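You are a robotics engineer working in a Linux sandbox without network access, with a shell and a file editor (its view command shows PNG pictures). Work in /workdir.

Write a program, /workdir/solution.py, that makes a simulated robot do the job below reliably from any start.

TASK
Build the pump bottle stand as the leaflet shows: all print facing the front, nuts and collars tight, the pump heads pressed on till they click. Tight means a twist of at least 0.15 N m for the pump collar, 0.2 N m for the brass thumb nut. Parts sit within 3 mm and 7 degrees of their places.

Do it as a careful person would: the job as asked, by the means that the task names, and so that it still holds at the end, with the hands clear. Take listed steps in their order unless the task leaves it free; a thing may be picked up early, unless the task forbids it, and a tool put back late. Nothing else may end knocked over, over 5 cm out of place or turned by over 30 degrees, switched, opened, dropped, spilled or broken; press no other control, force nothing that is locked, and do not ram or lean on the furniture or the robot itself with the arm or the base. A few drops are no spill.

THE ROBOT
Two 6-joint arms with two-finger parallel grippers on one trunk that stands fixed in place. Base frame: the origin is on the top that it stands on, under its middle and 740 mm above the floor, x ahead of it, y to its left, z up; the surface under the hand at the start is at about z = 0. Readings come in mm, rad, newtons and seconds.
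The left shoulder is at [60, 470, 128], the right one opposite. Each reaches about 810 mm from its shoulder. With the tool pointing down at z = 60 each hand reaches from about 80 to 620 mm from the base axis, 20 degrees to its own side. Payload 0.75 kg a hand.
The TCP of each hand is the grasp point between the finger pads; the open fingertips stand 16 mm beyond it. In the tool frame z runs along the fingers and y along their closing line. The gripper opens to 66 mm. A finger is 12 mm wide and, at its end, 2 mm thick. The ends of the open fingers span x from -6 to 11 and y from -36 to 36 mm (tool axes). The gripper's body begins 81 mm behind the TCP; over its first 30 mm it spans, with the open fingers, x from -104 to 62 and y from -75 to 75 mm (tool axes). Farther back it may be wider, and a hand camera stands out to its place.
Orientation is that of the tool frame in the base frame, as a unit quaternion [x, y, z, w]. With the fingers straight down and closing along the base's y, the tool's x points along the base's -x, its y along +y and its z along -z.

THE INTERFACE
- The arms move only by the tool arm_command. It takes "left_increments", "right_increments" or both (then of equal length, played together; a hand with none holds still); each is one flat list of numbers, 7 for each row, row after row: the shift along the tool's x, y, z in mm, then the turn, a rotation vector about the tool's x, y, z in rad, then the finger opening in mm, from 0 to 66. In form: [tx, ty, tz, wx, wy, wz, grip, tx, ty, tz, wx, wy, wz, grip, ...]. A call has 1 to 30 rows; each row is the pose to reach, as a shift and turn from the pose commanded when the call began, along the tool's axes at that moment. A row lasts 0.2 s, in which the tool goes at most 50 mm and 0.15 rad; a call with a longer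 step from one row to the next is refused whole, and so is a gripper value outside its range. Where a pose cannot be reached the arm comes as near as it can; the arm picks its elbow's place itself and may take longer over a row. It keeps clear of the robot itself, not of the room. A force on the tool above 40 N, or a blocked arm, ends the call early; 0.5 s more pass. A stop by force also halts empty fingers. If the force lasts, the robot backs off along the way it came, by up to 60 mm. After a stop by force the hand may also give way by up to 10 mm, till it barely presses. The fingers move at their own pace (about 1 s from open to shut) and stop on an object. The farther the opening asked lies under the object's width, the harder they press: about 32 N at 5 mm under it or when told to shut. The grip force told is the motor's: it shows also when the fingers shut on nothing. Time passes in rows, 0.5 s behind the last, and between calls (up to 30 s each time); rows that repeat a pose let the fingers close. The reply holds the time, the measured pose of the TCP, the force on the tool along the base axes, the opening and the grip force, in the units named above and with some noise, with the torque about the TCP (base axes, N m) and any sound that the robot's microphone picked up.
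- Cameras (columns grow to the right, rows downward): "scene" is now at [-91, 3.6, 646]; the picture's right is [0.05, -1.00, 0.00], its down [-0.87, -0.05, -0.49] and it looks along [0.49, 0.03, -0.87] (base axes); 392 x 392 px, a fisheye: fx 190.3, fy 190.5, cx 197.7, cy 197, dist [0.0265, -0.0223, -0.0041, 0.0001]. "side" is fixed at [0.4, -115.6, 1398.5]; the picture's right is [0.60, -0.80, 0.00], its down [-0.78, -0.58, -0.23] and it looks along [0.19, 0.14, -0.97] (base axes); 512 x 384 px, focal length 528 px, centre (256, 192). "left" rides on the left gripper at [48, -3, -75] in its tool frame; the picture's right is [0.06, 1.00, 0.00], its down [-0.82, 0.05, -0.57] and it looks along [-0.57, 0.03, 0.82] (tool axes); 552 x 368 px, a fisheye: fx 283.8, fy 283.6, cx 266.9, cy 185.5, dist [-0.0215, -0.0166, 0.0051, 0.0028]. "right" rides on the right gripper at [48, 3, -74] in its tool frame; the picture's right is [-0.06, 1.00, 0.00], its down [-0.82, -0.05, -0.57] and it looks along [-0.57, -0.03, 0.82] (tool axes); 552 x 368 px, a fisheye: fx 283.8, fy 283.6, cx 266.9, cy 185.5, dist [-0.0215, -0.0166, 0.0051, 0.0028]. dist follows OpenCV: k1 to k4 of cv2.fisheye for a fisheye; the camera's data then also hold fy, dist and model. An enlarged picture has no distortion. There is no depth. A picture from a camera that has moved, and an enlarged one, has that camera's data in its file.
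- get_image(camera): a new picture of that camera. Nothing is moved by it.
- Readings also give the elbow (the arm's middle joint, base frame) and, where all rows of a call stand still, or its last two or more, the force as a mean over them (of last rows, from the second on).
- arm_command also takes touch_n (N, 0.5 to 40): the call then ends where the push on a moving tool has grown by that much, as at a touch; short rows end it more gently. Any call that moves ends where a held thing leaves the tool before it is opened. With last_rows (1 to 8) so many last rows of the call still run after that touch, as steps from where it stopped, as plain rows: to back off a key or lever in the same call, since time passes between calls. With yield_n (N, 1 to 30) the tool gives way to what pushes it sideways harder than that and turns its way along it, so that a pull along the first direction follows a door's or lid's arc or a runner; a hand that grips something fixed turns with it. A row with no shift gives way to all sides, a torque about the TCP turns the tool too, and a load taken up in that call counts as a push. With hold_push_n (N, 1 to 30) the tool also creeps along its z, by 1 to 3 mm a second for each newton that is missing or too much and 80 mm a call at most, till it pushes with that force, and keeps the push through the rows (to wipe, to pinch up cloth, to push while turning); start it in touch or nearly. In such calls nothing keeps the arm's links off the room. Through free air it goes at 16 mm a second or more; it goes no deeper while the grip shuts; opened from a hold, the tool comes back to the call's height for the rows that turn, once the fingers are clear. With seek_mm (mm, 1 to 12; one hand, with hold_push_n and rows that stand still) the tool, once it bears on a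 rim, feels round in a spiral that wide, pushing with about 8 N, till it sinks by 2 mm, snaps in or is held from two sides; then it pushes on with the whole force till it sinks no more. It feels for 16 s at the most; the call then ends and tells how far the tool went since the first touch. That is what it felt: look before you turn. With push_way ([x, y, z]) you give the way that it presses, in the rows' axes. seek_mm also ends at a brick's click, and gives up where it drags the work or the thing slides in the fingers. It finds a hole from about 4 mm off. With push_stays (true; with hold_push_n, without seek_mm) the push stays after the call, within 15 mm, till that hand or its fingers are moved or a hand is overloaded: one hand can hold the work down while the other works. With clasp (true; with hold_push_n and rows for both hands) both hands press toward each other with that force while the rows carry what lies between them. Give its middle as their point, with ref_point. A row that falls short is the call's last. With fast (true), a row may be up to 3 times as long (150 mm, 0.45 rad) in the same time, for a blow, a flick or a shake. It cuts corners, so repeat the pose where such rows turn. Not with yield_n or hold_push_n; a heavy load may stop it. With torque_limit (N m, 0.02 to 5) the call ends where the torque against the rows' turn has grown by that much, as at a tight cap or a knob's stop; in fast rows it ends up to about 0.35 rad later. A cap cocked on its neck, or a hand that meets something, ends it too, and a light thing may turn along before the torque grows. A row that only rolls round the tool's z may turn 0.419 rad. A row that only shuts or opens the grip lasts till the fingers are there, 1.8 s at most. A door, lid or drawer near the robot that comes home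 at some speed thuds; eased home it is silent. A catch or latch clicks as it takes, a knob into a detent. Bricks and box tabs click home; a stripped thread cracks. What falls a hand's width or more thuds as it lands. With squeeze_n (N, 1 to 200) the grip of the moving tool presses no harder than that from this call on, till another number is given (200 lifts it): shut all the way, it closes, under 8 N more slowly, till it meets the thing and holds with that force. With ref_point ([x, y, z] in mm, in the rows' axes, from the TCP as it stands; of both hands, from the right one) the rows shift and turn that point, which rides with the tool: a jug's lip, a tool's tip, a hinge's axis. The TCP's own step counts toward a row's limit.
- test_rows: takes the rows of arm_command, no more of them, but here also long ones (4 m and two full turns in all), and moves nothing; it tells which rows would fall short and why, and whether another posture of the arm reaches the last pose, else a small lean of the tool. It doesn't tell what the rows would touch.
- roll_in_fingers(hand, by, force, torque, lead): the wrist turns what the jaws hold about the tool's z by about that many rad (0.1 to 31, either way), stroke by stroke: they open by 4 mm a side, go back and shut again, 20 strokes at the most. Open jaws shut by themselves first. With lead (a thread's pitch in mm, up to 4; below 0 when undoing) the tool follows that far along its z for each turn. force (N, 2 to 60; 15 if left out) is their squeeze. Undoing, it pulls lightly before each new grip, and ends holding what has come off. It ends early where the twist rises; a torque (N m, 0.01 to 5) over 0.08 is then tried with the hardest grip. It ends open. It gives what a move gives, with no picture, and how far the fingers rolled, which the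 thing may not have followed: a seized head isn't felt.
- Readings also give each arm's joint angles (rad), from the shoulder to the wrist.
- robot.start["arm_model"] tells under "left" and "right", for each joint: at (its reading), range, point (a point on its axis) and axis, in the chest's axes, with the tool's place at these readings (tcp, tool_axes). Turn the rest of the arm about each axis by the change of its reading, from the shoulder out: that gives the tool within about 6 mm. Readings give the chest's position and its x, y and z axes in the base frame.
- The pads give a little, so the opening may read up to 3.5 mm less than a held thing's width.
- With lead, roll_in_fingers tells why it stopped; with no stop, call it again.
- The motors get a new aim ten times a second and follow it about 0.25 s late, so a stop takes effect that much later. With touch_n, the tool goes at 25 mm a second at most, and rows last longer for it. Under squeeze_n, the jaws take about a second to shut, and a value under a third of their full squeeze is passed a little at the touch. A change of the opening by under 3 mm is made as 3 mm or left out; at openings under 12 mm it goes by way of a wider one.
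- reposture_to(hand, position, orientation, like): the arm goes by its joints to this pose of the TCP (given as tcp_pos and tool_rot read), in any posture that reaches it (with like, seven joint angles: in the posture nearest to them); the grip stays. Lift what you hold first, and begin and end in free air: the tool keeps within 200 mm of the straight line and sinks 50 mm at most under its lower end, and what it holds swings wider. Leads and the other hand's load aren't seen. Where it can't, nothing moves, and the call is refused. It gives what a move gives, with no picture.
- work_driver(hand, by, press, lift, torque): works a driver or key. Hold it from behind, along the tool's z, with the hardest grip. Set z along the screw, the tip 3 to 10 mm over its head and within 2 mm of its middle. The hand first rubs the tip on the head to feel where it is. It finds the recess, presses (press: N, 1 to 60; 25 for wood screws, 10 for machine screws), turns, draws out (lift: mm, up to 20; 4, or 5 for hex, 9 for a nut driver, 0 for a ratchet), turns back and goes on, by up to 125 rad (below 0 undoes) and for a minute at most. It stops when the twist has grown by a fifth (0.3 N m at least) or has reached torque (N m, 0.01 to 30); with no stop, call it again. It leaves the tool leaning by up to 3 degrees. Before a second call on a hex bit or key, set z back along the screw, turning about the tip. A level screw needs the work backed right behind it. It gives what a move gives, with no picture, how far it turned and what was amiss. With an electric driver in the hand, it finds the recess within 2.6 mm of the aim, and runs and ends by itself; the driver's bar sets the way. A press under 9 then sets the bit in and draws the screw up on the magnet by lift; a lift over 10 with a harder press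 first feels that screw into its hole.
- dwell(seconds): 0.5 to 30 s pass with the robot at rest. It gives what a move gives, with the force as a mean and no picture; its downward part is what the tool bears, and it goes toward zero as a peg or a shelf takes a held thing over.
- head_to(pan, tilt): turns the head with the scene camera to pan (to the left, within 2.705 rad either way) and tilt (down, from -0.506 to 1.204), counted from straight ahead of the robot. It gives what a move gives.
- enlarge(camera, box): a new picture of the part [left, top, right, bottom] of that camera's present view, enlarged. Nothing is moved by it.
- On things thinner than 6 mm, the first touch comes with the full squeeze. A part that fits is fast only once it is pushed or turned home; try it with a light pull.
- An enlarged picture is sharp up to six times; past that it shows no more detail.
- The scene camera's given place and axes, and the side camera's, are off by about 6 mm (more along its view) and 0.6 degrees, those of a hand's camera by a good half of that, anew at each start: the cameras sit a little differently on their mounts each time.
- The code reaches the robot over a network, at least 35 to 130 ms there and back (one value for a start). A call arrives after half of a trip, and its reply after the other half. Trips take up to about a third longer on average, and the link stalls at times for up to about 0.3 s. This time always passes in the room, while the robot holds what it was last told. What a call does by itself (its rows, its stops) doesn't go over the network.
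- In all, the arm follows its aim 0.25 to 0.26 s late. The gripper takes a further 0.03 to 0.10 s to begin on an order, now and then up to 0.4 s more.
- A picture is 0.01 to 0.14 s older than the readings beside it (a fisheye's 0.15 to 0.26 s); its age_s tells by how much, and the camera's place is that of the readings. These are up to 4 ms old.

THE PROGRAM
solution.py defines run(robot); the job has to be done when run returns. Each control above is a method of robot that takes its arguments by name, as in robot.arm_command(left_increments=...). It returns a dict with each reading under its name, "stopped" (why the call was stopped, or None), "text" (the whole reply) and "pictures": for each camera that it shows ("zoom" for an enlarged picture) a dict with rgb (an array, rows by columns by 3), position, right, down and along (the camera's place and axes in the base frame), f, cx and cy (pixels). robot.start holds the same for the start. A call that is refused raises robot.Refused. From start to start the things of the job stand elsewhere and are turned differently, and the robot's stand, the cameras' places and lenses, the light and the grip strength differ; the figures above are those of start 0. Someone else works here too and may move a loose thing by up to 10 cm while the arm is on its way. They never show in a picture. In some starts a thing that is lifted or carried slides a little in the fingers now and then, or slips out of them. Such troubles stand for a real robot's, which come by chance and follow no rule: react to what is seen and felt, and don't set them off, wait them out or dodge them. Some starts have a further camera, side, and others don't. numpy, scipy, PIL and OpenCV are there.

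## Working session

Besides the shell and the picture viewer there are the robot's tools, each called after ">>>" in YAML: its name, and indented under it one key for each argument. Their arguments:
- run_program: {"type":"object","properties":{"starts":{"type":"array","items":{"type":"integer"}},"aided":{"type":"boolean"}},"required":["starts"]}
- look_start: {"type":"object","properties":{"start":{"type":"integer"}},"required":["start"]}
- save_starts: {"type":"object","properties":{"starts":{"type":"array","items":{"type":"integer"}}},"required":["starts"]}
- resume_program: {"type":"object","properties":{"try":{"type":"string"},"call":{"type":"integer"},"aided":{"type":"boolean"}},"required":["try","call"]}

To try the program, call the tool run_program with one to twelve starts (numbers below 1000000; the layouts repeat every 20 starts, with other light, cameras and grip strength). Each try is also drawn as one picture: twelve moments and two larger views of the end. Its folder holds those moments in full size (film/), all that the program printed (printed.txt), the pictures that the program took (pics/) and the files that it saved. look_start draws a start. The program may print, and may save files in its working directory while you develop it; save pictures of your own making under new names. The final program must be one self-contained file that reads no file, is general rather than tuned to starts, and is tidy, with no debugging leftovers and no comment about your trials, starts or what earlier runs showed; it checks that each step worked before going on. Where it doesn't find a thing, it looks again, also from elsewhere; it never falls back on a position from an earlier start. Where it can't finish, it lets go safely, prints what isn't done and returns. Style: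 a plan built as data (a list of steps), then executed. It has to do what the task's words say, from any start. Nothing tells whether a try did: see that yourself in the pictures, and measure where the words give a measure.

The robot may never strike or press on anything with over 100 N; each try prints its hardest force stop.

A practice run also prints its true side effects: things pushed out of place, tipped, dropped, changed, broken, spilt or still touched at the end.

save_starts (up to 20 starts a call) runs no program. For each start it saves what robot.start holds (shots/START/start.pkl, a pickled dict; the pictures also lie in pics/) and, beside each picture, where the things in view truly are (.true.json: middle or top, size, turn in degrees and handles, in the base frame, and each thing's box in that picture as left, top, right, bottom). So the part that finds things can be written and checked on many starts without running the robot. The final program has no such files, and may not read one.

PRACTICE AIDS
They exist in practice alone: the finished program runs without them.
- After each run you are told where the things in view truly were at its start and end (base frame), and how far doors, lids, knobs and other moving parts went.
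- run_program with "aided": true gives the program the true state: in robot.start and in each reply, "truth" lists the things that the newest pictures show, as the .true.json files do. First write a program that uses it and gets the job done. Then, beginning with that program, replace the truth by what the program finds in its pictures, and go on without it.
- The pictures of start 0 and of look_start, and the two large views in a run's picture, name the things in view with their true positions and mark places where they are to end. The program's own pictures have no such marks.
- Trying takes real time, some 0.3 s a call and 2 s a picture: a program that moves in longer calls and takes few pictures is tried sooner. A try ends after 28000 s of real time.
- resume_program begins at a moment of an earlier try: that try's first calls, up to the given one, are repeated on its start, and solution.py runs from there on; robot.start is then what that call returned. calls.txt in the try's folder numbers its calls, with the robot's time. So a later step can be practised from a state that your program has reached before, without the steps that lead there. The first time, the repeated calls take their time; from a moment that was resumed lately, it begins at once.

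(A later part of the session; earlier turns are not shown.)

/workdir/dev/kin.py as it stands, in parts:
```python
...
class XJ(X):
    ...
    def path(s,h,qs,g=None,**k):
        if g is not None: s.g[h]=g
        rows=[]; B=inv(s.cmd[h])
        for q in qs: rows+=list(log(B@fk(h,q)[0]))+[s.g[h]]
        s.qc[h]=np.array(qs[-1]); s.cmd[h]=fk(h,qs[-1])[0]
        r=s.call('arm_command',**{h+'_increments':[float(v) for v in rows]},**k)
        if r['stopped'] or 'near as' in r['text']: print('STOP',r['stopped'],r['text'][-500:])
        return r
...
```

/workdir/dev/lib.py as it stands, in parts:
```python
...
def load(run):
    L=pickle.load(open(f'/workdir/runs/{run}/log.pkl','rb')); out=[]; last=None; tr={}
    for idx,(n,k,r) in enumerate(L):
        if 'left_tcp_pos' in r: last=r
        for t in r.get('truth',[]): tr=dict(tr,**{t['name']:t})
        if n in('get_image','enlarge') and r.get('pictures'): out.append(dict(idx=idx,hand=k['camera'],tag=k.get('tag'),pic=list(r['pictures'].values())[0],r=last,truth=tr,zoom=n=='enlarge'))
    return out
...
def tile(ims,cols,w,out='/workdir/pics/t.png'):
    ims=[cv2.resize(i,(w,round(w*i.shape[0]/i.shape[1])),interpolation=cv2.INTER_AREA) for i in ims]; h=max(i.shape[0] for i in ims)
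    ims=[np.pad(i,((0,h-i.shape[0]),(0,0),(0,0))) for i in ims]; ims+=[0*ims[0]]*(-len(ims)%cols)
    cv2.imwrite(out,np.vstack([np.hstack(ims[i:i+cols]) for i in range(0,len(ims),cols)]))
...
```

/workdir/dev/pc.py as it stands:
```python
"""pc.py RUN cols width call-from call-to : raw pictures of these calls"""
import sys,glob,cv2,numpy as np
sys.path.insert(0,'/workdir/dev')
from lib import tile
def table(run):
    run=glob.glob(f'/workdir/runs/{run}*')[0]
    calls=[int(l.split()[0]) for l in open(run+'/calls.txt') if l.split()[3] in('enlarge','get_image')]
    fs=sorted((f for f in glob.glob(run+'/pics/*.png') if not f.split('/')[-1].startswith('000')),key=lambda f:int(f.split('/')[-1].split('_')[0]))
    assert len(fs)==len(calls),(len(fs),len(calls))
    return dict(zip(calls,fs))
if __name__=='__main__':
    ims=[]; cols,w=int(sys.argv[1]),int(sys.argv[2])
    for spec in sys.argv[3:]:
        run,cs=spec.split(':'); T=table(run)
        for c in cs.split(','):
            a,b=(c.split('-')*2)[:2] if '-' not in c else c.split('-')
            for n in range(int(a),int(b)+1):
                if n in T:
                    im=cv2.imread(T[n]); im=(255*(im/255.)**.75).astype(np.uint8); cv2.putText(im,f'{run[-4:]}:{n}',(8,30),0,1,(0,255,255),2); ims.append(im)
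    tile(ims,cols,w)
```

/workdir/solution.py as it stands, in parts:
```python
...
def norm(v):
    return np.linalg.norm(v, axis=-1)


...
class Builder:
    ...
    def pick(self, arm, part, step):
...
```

View /workdir/pics/t.png

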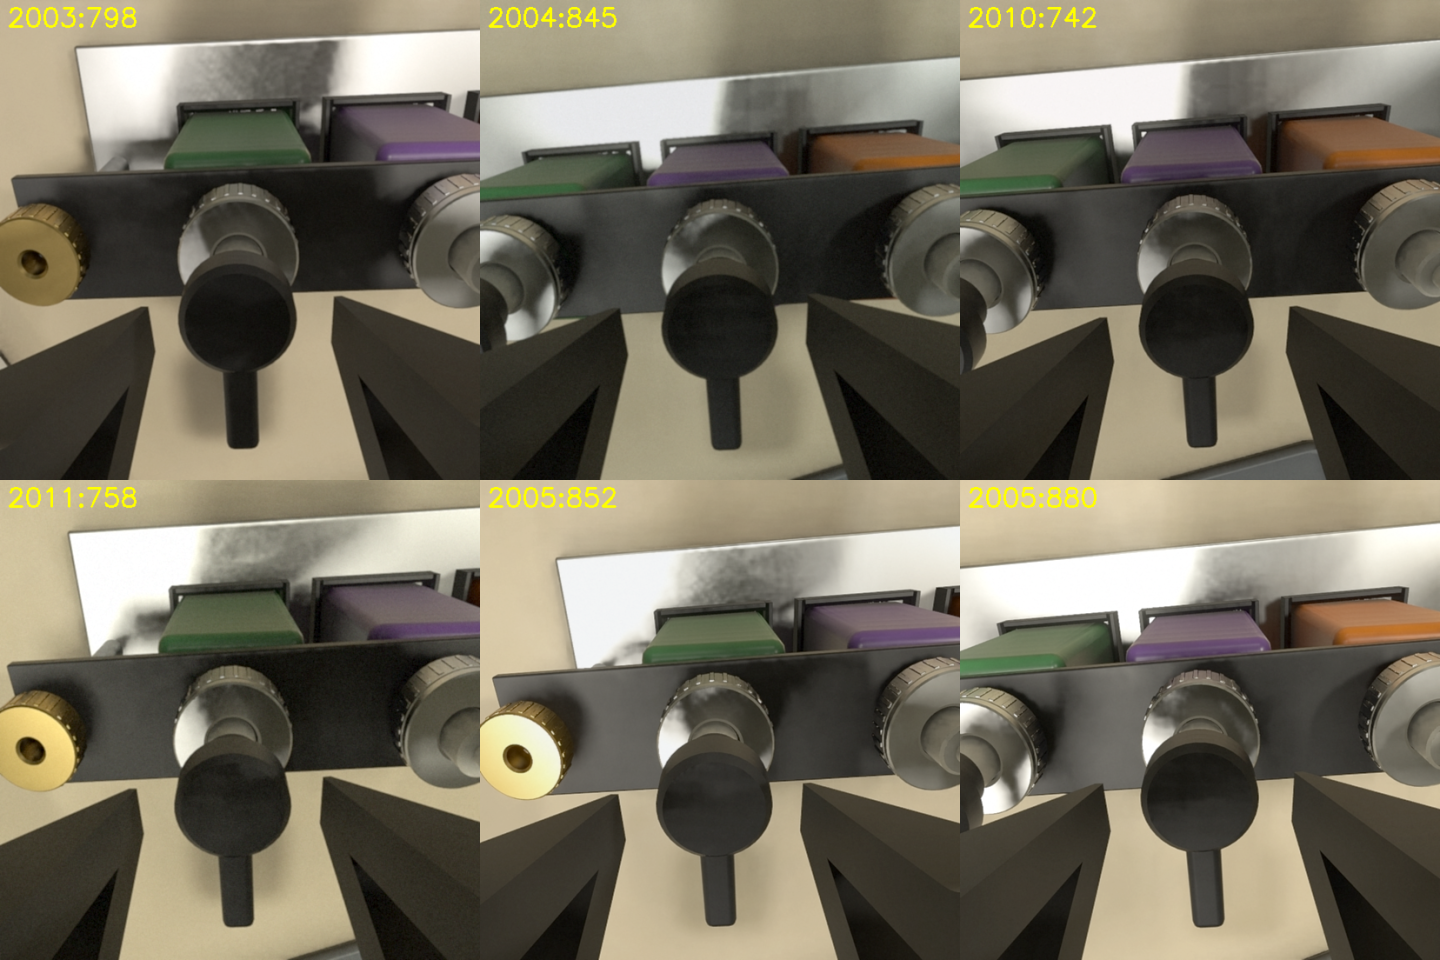

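>>> run_program:
  starts: [2012,2013,2014,2015,2016,2017,2018,2019]

```text
start 2012: the program ran to its end; ended at 1804 s after 863 calls; force stops 0; side effects: none; picture: runs/064_start2012/film.png
truly, at the start (base frame, mm): bottle stand middle [330.0, 61.0, 62.0], turned -17.0 degrees; shampoo bottle middle [405.0, 322.0, 65.0], turned -90.0 degrees; shampoo sign middle [231.0, 251.0, 17.0], turned -90.0 degrees; pump body middle [441.0, -180.0, 72.0], turned -89.0 degrees; conditioner bottle middle [399.0, 253.0, 65.0], turned -156.0 degrees; conditioner sign middle [230.0, 391.0, 17.0], turned -90.0 degrees; pump body middle [443.0, -250.0, 72.0], turned -89.0 degrees; body wash bottle middle [405.0, 406.0, 65.0], turned -90.0 degrees; body wash sign middle [230.0, 321.0, 17.0], turned -90.0 degrees; pump body middle [444.0, -320.0, 72.0], turned -89.0 degrees; locking bar middle [305.0, 321.0, 18.0], turned -90.0 degrees; pump collar middle [306.0, -184.0, 13.0], turned -89.0 degrees; pump head middle [365.0, -182.0, 17.0], turned -89.0 degrees; pump collar middle [308.0, -254.0, 13.0], turned -89.0 degrees; pump head middle [367.0, -252.0, 17.0], turned -89.0 degrees; pump collar middle [309.0, -324.0, 13.0], turned -89.0 degrees
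truly, at the end (base frame, mm): bottle stand middle [245.0, -6.0, 62.0], turned 159.0 degrees; shampoo bottle middle [303.0, -29.0, 69.0], turned 159.0 degrees; shampoo sign middle [316.0, 7.0, 21.0], turned 159.0 degrees; pump body middle [303.0, -29.0, 96.0], turned -35.0 degrees; conditioner bottle middle [245.0, -7.0, 69.0], turned 158.0 degrees; conditioner sign middle [258.0, 29.0, 21.0], turned 159.0 degrees; pump body middle [245.0, -6.0, 96.0], turned -51.0 degrees; body wash bottle middle [187.0, 16.0, 69.0], turned 158.0 degrees; body wash sign middle [200.0, 52.0, 21.0], turned 159.0 degrees; pump body middle [187.0, 16.0, 96.0], turned -34.0 degrees; locking bar middle [245.0, -6.0, 110.0], turned -21.0 degrees; pump collar middle [303.0, -29.0, 128.0], turned -90.0 degrees; pump head middle [249.0, 4.0, 163.0], turned 159.0 degrees; pump collar middle [187.0, 16.0, 128.0], turned -30.0 degrees; pump head middle [307.0, -19.0, 163.0], turned 159.0 degrees; pump collar middle [245.0, -7.0, 128.0], turned -28.0 degrees
Done.

start 2013: the program ran to its end; ended at 1808 s after 909 calls; force stops 0; side effects: none; picture: runs/064_start2013/film.png
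truly, at the start (base frame, mm): bottle stand middle [333.0, 86.0, 62.0], turned 14.0 degrees; shampoo bottle middle [415.0, 358.0, 65.0], turned -83.0 degrees; shampoo sign middle [251.0, 266.0, 17.0], turned -83.0 degrees; pump body middle [440.0, -200.0, 72.0], turned -90.0 degrees; conditioner bottle middle [426.0, 275.0, 65.0], turned -83.0 degrees; conditioner sign middle [233.0, 405.0, 17.0], turned -83.0 degrees; pump body middle [440.0, -270.0, 72.0], turned -90.0 degrees; body wash bottle middle [405.0, 442.0, 65.0], turned -83.0 degrees; body wash sign middle [242.0, 336.0, 17.0], turned -83.0 degrees; pump body middle [440.0, -340.0, 72.0], turned -90.0 degrees; locking bar middle [316.0, 346.0, 18.0], turned -83.0 degrees; pump collar middle [305.0, -200.0, 13.0], turned -90.0 degrees; pump head middle [364.0, -200.0, 17.0], turned -90.0 degrees; pump collar middle [305.0, -270.0, 13.0], turned -90.0 degrees; pump head middle [364.0, -270.0, 17.0], turned -90.0 degrees; pump collar middle [305.0, -340.0, 13.0], turned -90.0 degrees
truly, at the end (base frame, mm): bottle stand middle [235.0, -9.0, 62.0], turned 159.0 degrees; shampoo bottle middle [293.0, -31.0, 69.0], turned 159.0 degrees; shampoo sign middle [307.0, 5.0, 21.0], turned 159.0 degrees; pump body middle [293.0, -31.0, 96.0], turned -50.0 degrees; conditioner bottle middle [234.0, -9.0, 69.0], turned 159.0 degrees; conditioner sign middle [248.0, 27.0, 21.0], turned 160.0 degrees; pump body middle [177.0, 13.0, 96.0], turned -52.0 degrees; body wash bottle middle [177.0, 13.0, 69.0], turned 159.0 degrees; body wash sign middle [190.0, 48.0, 21.0], turned 159.0 degrees; pump body middle [234.0, -9.0, 96.0], turned -35.0 degrees; locking bar middle [235.0, -9.0, 110.0], turned -20.0 degrees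; pump collar middle [293.0, -31.0, 128.0], turned -91.0 degrees; pump head middle [297.0, -21.0, 163.0], turned 159.0 degrees; pump collar middle [234.0, -9.0, 128.0], turned -28.0 degrees; pump head middle [180.0, 23.0, 162.0], turned 159.0 degrees; pump collar middle [177.0, 13.0, 128.0], turned -29.0 degrees
Done.

start 2014: the program ran to its end; ended at 1794 s after 867 calls; force stops 0; side effects: none; picture: runs/064_start2014/film.png
truly, at the start (base frame, mm): bottle stand middle [342.0, 13.0, 62.0], turned -99.0 degrees; shampoo bottle middle [425.0, 325.0, 65.0], turned -90.0 degrees; shampoo sign middle [250.0, 255.0, 17.0], turned -90.0 degrees; pump body middle [440.0, -200.0, 72.0], turned -90.0 degrees; conditioner bottle middle [425.0, 241.0, 65.0], turned -90.0 degrees; conditioner sign middle [250.0, 395.0, 17.0], turned -90.0 degrees; pump body middle [440.0, -270.0, 72.0], turned -90.0 degrees; body wash bottle middle [425.0, 409.0, 65.0], turned -90.0 degrees; body wash sign middle [250.0, 325.0, 17.0], turned -90.0 degrees; pump body middle [440.0, -340.0, 72.0], turned -90.0 degrees; locking bar middle [325.0, 325.0, 18.0], turned -90.0 degrees; pump collar middle [309.0, -214.0, 13.0], turned -104.0 degrees; pump head middle [364.0, -200.0, 17.0], turned -90.0 degrees; pump collar middle [305.0, -270.0, 13.0], turned -90.0 degrees; pump head middle [364.0, -270.0, 17.0], turned -90.0 degrees; pump collar middle [305.0, -340.0, 13.0], turned -90.0 degrees
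truly, at the end (base frame, mm): bottle stand middle [242.0, -12.0, 62.0], turned 157.0 degrees; shampoo bottle middle [298.0, -37.0, 69.0], turned 156.0 degrees; shampoo sign middle [313.0, -1.0, 21.0], turned 157.0 degrees; pump body middle [298.0, -36.0, 96.0], turned -54.0 degrees; conditioner bottle middle [241.0, -12.0, 69.0], turned 156.0 degrees; conditioner sign middle [257.0, 23.0, 21.0], turned 157.0 degrees; pump body middle [242.0, -12.0, 96.0], turned -54.0 degrees; body wash bottle middle [184.0, 13.0, 69.0], turned 156.0 degrees; body wash sign middle [199.0, 48.0, 21.0], turned 157.0 degrees; pump body middle [184.0, 12.0, 96.0], turned -36.0 degrees; locking bar middle [241.0, -11.0, 110.0], turned -23.0 degrees; pump collar middle [298.0, -37.0, 128.0], turned -120.0 degrees; pump head middle [303.0, -26.0, 164.0], turned 157.0 degrees; pump collar middle [241.0, -12.0, 128.0], turned -33.0 degrees; pump head middle [246.0, -2.0, 163.0], turned 157.0 degrees; pump collar middle [184.0, 13.0, 128.0], turned -31.0 degrees
Done.

start 2015: the program ran to its end; ended at 1738 s after 839 calls; force stops 0; side effects: none; picture: runs/064_start2015/film.png
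truly, at the start (base frame, mm): bottle stand middle [310.0, 62.0, 62.0], turned -99.0 degrees; shampoo bottle middle [430.0, 381.0, 65.0], turned -87.0 degrees; shampoo sign middle [259.0, 301.0, 17.0], turned -87.0 degrees; pump body middle [440.0, -150.0, 72.0], turned -90.0 degrees; conditioner bottle middle [434.0, 297.0, 65.0], turned -87.0 degrees; conditioner sign middle [251.0, 441.0, 17.0], turned -87.0 degrees; pump body middle [440.0, -220.0, 72.0], turned -90.0 degrees; body wash bottle middle [425.0, 465.0, 65.0], turned -87.0 degrees; body wash sign middle [255.0, 371.0, 17.0], turned -87.0 degrees; pump body middle [440.0, -290.0, 72.0], turned -90.0 degrees; locking bar middle [330.0, 375.0, 18.0], turned -87.0 degrees; pump collar middle [305.0, -150.0, 13.0], turned -90.0 degrees; pump head middle [364.0, -150.0, 17.0], turned -90.0 degrees; pump collar middle [305.0, -220.0, 13.0], turned -90.0 degrees; pump head middle [364.0, -220.0, 17.0], turned -90.0 degrees; pump collar middle [305.0, -290.0, 13.0], turned -90.0 degrees
truly, at the end (base frame, mm): bottle stand middle [233.0, 0.0, 62.0], turned 160.0 degrees; shampoo bottle middle [291.0, -21.0, 69.0], turned 159.0 degrees; shampoo sign middle [304.0, 14.0, 21.0], turned 160.0 degrees; pump body middle [292.0, -21.0, 96.0], turned -67.0 degrees; conditioner bottle middle [233.0, 0.0, 69.0], turned 159.0 degrees; conditioner sign middle [246.0, 36.0, 21.0], turned 160.0 degrees; pump body middle [233.0, 1.0, 96.0], turned -49.0 degrees; body wash bottle middle [175.0, 22.0, 69.0], turned 159.0 degrees; body wash sign middle [188.0, 57.0, 21.0], turned 160.0 degrees; pump body middle [175.0, 23.0, 96.0], turned -51.0 degrees; locking bar middle [232.0, 1.0, 110.0], turned -21.0 degrees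; pump collar middle [291.0, -21.0, 128.0], turned -30.0 degrees; pump head middle [237.0, 11.0, 163.0], turned 159.0 degrees; pump collar middle [233.0, 0.0, 128.0], turned -29.0 degrees; pump head middle [296.0, -11.0, 163.0], turned 159.0 degrees; pump collar middle [175.0, 22.0, 128.0], turned -48.0 degrees
Done.

start 2016: the program ran to its end; ended at 1762 s after 842 calls; force stops 0; side effects: none; picture: runs/064_start2016/film.png
truly, at the start (base frame, mm): bottle stand middle [291.0, 16.0, 62.0], turned -39.0 degrees; shampoo bottle middle [408.0, 347.0, 65.0], turned -152.0 degrees; shampoo sign middle [244.0, 246.0, 17.0], turned -87.0 degrees; pump body middle [440.0, -200.0, 72.0], turned -90.0 degrees; conditioner bottle middle [420.0, 242.0, 65.0], turned -87.0 degrees; conditioner sign middle [236.0, 386.0, 17.0], turned -87.0 degrees; pump body middle [440.0, -270.0, 72.0], turned -90.0 degrees; body wash bottle middle [410.0, 410.0, 65.0], turned -87.0 degrees; body wash sign middle [240.0, 316.0, 17.0], turned -87.0 degrees; pump body middle [440.0, -340.0, 72.0], turned -90.0 degrees; locking bar middle [315.0, 320.0, 18.0], turned -87.0 degrees; pump collar middle [307.0, -184.0, 13.0], turned -154.0 degrees; pump head middle [364.0, -200.0, 17.0], turned -90.0 degrees; pump collar middle [305.0, -270.0, 13.0], turned -90.0 degrees; pump head middle [364.0, -270.0, 17.0], turned -90.0 degrees; pump collar middle [305.0, -340.0, 13.0], turned -90.0 degrees
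truly, at the end (base frame, mm): bottle stand middle [242.0, -6.0, 62.0], turned 157.0 degrees; shampoo bottle middle [299.0, -30.0, 69.0], turned 157.0 degrees; shampoo sign middle [314.0, 5.0, 21.0], turned 157.0 degrees; pump body middle [299.0, -30.0, 96.0], turned -54.0 degrees; conditioner bottle middle [242.0, -6.0, 69.0], turned 157.0 degrees; conditioner sign middle [257.0, 29.0, 21.0], turned 158.0 degrees; pump body middle [242.0, -6.0, 96.0], turned -55.0 degrees; body wash bottle middle [185.0, 18.0, 69.0], turned 157.0 degrees; body wash sign middle [199.0, 53.0, 21.0], turned 157.0 degrees; pump body middle [184.0, 18.0, 96.0], turned -49.0 degrees; locking bar middle [242.0, -6.0, 110.0], turned -23.0 degrees; pump collar middle [242.0, -6.0, 128.0], turned 128.0 degrees; pump head middle [246.0, 4.0, 163.0], turned 157.0 degrees; pump collar middle [299.0, -30.0, 128.0], turned -30.0 degrees; pump head middle [303.0, -20.0, 162.0], turned 157.0 degrees; pump collar middle [185.0, 18.0, 128.0], turned -32.0 degrees
Done.

start 2017: the program ran to its end; ended at 1778 s after 858 calls; force stops 0; side effects: none; picture: runs/064_start2017/film.png
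truly, at the start (base frame, mm): bottle stand middle [304.0, 18.0, 62.0], turned 69.0 degrees; shampoo bottle middle [419.0, 328.0, 65.0], turned 5.0 degrees; shampoo sign middle [253.0, 261.0, 17.0], turned -84.0 degrees; pump body middle [440.0, -200.0, 72.0], turned -90.0 degrees; conditioner bottle middle [428.0, 266.0, 65.0], turned -84.0 degrees; conditioner sign middle [237.0, 400.0, 17.0], turned -84.0 degrees; pump body middle [440.0, -270.0, 72.0], turned -90.0 degrees; body wash bottle middle [410.0, 433.0, 65.0], turned -84.0 degrees; body wash sign middle [245.0, 330.0, 17.0], turned -84.0 degrees; pump body middle [440.0, -340.0, 72.0], turned -90.0 degrees; locking bar middle [320.0, 339.0, 18.0], turned -84.0 degrees; pump collar middle [305.0, -200.0, 13.0], turned -90.0 degrees; pump head middle [364.0, -200.0, 17.0], turned -90.0 degrees; pump collar middle [305.0, -270.0, 13.0], turned -90.0 degrees; pump head middle [364.0, -270.0, 17.0], turned -90.0 degrees; pump collar middle [305.0, -340.0, 13.0], turned -90.0 degrees
truly, at the end (base frame, mm): bottle stand middle [237.0, -8.0, 62.0], turned 159.0 degrees; shampoo bottle middle [295.0, -30.0, 69.0], turned 158.0 degrees; shampoo sign middle [309.0, 5.0, 21.0], turned 159.0 degrees; pump body middle [237.0, -8.0, 96.0], turned -53.0 degrees; conditioner bottle middle [237.0, -8.0, 69.0], turned 158.0 degrees; conditioner sign middle [251.0, 27.0, 21.0], turned 159.0 degrees; pump body middle [295.0, -30.0, 96.0], turned -50.0 degrees; body wash bottle middle [179.0, 14.0, 69.0], turned 158.0 degrees; body wash sign middle [192.0, 49.0, 21.0], turned 159.0 degrees; pump body middle [179.0, 14.0, 96.0], turned -42.0 degrees; locking bar middle [236.0, -8.0, 110.0], turned -21.0 degrees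; pump collar middle [237.0, -8.0, 128.0], turned -89.0 degrees; pump head middle [299.0, -19.0, 163.0], turned 159.0 degrees; pump collar middle [295.0, -30.0, 128.0], turned -28.0 degrees; pump head middle [183.0, 25.0, 162.0], turned 160.0 degrees; pump collar middle [179.0, 14.0, 128.0], turned -27.0 degrees
Done.

start 2018: the program ran to its end; ended at 1751 s after 854 calls; force stops 0; side effects: none; picture: runs/064_start2018/film.png
truly, at the start (base frame, mm): bottle stand middle [261.0, -18.0, 62.0], turned 177.0 degrees; shampoo bottle middle [425.0, 275.0, 65.0], turned -90.0 degrees; shampoo sign middle [250.0, 205.0, 17.0], turned -90.0 degrees; pump body middle [440.0, -250.0, 72.0], turned -90.0 degrees; conditioner bottle middle [425.0, 191.0, 65.0], turned -90.0 degrees; conditioner sign middle [250.0, 345.0, 17.0], turned -90.0 degrees; pump body middle [440.0, -320.0, 72.0], turned -90.0 degrees; body wash bottle middle [425.0, 359.0, 65.0], turned -90.0 degrees; body wash sign middle [250.0, 275.0, 17.0], turned -90.0 degrees; pump body middle [440.0, -390.0, 72.0], turned -90.0 degrees; locking bar middle [325.0, 275.0, 18.0], turned -90.0 degrees; pump collar middle [305.0, -250.0, 13.0], turned -90.0 degrees; pump head middle [364.0, -250.0, 17.0], turned -90.0 degrees; pump collar middle [305.0, -320.0, 13.0], turned -90.0 degrees; pump head middle [364.0, -320.0, 17.0], turned -90.0 degrees; pump collar middle [305.0, -390.0, 13.0], turned -90.0 degrees
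truly, at the end (base frame, mm): bottle stand middle [242.0, -12.0, 62.0], turned 159.0 degrees; shampoo bottle middle [300.0, -34.0, 69.0], turned 159.0 degrees; shampoo sign middle [314.0, 2.0, 21.0], turned 159.0 degrees; pump body middle [300.0, -34.0, 96.0], turned -52.0 degrees; conditioner bottle middle [242.0, -12.0, 69.0], turned 159.0 degrees; conditioner sign middle [256.0, 24.0, 21.0], turned 159.0 degrees; pump body middle [242.0, -11.0, 96.0], turned -37.0 degrees; body wash bottle middle [184.0, 10.0, 69.0], turned 159.0 degrees; body wash sign middle [197.0, 46.0, 21.0], turned 159.0 degrees; pump body middle [184.0, 11.0, 96.0], turned -34.0 degrees; locking bar middle [241.0, -12.0, 110.0], turned -21.0 degrees; pump collar middle [300.0, -34.0, 128.0], turned -87.0 degrees; pump head middle [304.0, -24.0, 163.0], turned 160.0 degrees; pump collar middle [184.0, 10.0, 128.0], turned -29.0 degrees; pump head middle [246.0, -1.0, 163.0], turned 159.0 degrees; pump collar middle [242.0, -12.0, 128.0], turned -27.0 degrees
Done.

start 2019: the program ran to its end; ended at 1760 s after 850 calls; force stops 0; side effects: none; picture: runs/064_start2019/film.png
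truly, at the start (base frame, mm): bottle stand middle [292.0, 9.0, 62.0], turned 35.0 degrees; shampoo bottle middle [413.0, 336.0, 65.0], turned -83.0 degrees; shampoo sign middle [247.0, 247.0, 17.0], turned -83.0 degrees; pump body middle [440.0, -200.0, 72.0], turned -90.0 degrees; conditioner bottle middle [422.0, 253.0, 65.0], turned -83.0 degrees; conditioner sign middle [231.0, 386.0, 17.0], turned -83.0 degrees; pump body middle [440.0, -270.0, 72.0], turned -90.0 degrees; body wash bottle middle [403.0, 420.0, 65.0], turned -83.0 degrees; body wash sign middle [239.0, 316.0, 17.0], turned -83.0 degrees; pump body middle [440.0, -340.0, 72.0], turned -90.0 degrees; locking bar middle [313.0, 325.0, 18.0], turned -83.0 degrees; pump collar middle [305.0, -200.0, 13.0], turned -90.0 degrees; pump head middle [364.0, -200.0, 17.0], turned -90.0 degrees; pump collar middle [305.0, -270.0, 13.0], turned -90.0 degrees; pump head middle [364.0, -270.0, 17.0], turned -90.0 degrees; pump collar middle [305.0, -340.0, 13.0], turned -90.0 degrees
truly, at the end (base frame, mm): bottle stand middle [239.0, -7.0, 62.0], turned 161.0 degrees; shampoo bottle middle [298.0, -27.0, 69.0], turned 161.0 degrees; shampoo sign middle [310.0, 9.0, 21.0], turned 161.0 degrees; pump body middle [240.0, -7.0, 96.0], turned -53.0 degrees; conditioner bottle middle [240.0, -7.0, 69.0], turned 160.0 degrees; conditioner sign middle [252.0, 28.0, 21.0], turned 161.0 degrees; pump body middle [299.0, -27.0, 96.0], turned -56.0 degrees; body wash bottle middle [181.0, 12.0, 69.0], turned 160.0 degrees; body wash sign middle [192.0, 49.0, 21.0], turned 161.0 degrees; pump body middle [181.0, 13.0, 96.0], turned -36.0 degrees; locking bar middle [239.0, -7.0, 110.0], turned -19.0 degrees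; pump collar middle [298.0, -27.0, 128.0], turned -27.0 degrees; pump head middle [302.0, -17.0, 163.0], turned 161.0 degrees; pump collar middle [181.0, 12.0, 128.0], turned -30.0 degrees; pump head middle [243.0, 3.0, 163.0], turned 161.0 degrees; pump collar middle [240.0, -7.0, 128.0], turned -31.0 degrees
Done.
```

```bash
cd /workdir; cmp solution.py runs/064_start2019/solution.py && echo "solution.py is the tested file"; cat > dev/final2.py <<'E'
import sys,json,glob,cv2,numpy as np
sys.path.insert(0,'/workdir/dev')
from pc import table
from lib import tile
END={2012:(245,-6,159),2013:(235,-9,159),2014:(242,-12,157),2015:(233,0,160),2016:(242,-6,157),2017:(237,-8,159),2018:(242,-12,159),2019:(239,-7,161)}
ims=[]
def aimed(T,J,p,r0,cos):
    out=[]
    for n in sorted(T):
        d=p-J[n]['position']; r=np.linalg.norm(d)
        if 'zoom' in T[n] and r<r0 and d@J[n]['along']/r>cos: out.append(n)
    return out
for s,(x,y,a) in END.items():
    T=table(f'064_start{s}'); ns=sorted(T); J={n:json.load(open(T[n][:-3]+'json')) for n in ns}
    u=np.array([np.cos(np.radians(a)),np.sin(np.radians(a)),0]); pick=[]
    for k in(-118,118): pick.append([n for n in aimed(T,J,[x,y,124]+k*u,190,.95) if n<.62*ns[-1]][-1])
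    over=[i for i,n in enumerate(ns) if J[n]['position'][2]>255 and J[n]['position'][1]>-120 and J[n]['position'][0]>0]
    pick+=[ns[i] for i in over if i+1 not in over][-3:]
    for n in pick:
        im=cv2.imread(T[n]); im=(255*(im/255.)**.7).astype(np.uint8); cv2.putText(im,f'{s}:{n}',(8,50),0,1.6,(0,255,255),3); ims.append(im)
tile(ims,10,200)
E
python3 dev/final2.py
python3 - <<'E'
import sys,glob,json
sys.path.insert(0,'dev')
from pc import table
# pictures taken over the stand per head: 5 means one press in the grip, more means a further look or press
for d in sorted(glob.glob('runs/06[34]_*')):
    T=table(d[5:]); ns=sorted(T); P=[json.load(open(T[n][:-3]+'json'))['position'] for n in ns]
    groups=[]; cur=[]
    for n,p in zip(ns,P):
        if p[2]>255 and p[1]>-120 and p[0]>0: cur.append(n)
        elif cur: groups.append(cur); cur=[]
    if cur: groups.append(cur)
    print(d[-4:],[(len(g),g[-1]-g[-2]) for g in groups[-3:]])
E
```

```text
solution.py is the tested file
2000 [(5, 12), (5, 11), (5, 15)]
2001 [(5, 12), (5, 12), (5, 10)]
2002 [(5, 19), (5, 15), (5, 9)]
2003 [(5, 12), (5, 13), (5, 12)]
2004 [(5, 9), (5, 11), (5, 11)]
2005 [(5, 15), (5, 10), (5, 11)]
2006 [(5, 11), (5, 11), (5, 12)]
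2007 [(5, 10), (5, 15), (5, 14)]
2008 [(5, 15), (5, 13), (5, 9)]
2009 [(5, 14), (5, 11), (5, 12)]
2010 [(5, 10), (5, 11), (5, 15)]
2011 [(5, 11), (5, 14), (5, 11)]
2012 [(5, 13), (5, 12), (5, 12)]
2013 [(5, 16), (5, 14), (5, 16)]
2014 [(5, 9), (5, 12), (5, 10)]
2015 [(5, 13), (5, 19), (5, 10)]
2016 [(5, 11), (5, 11), (5, 13)]
2017 [(5, 11), (5, 18), (5, 14)]
2018 [(5, 9), (5, 11), (5, 11)]
2019 [(5, 10), (5, 10), (5, 11)]
```

View /workdir/pics/t.png

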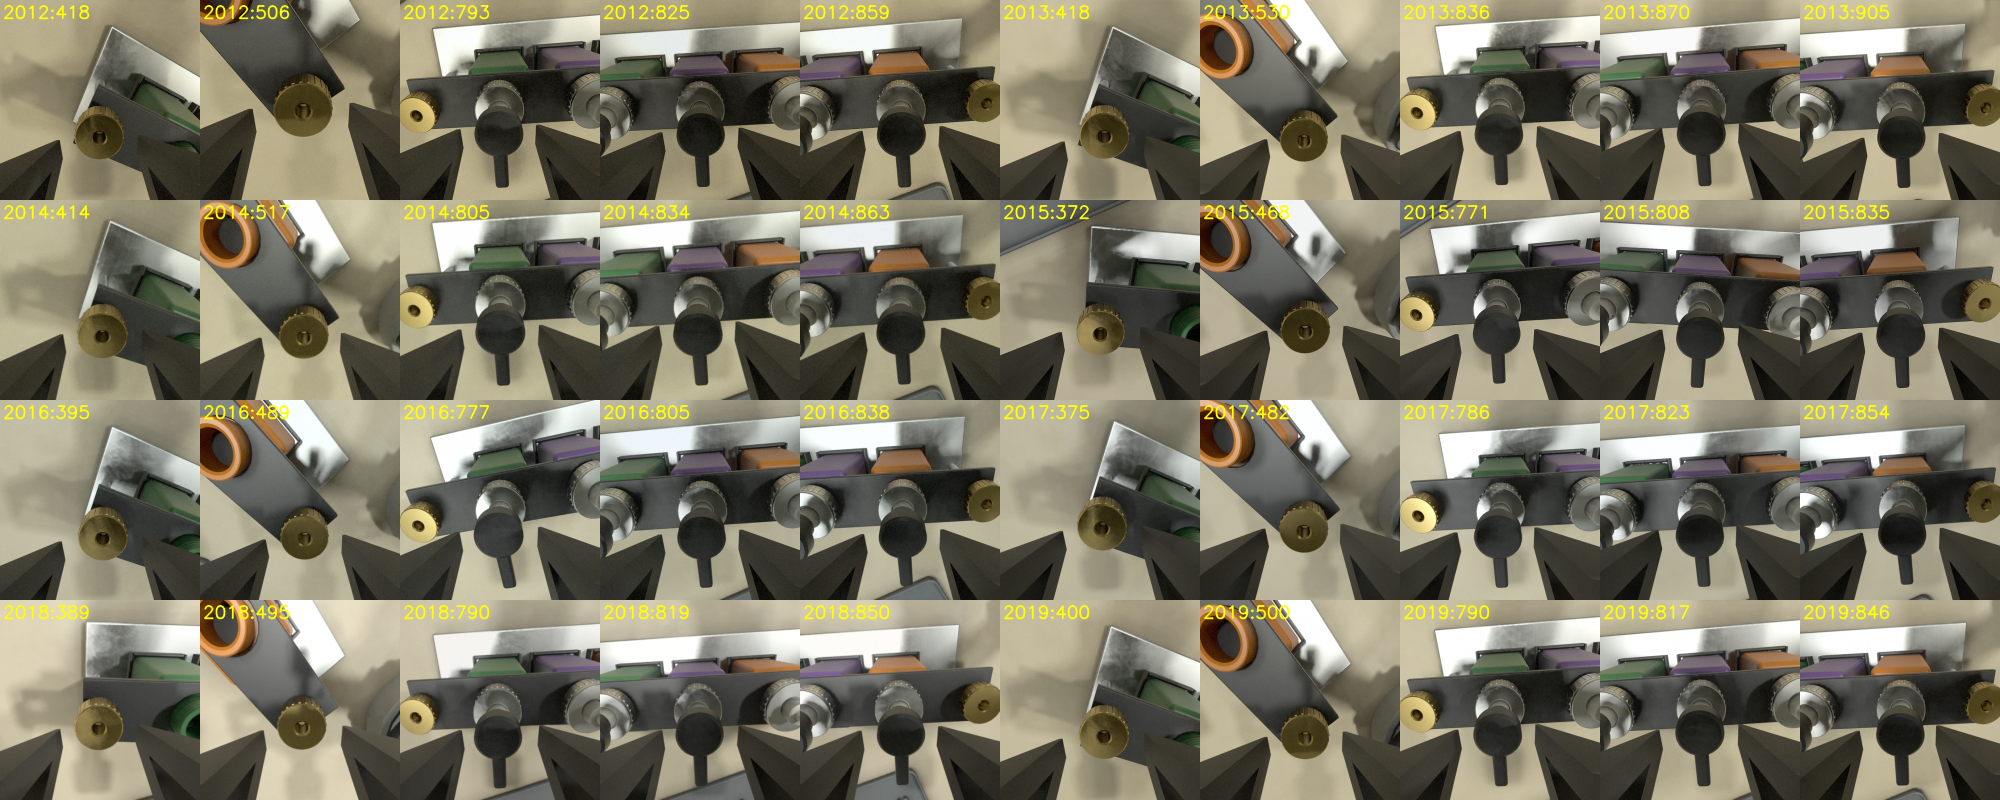

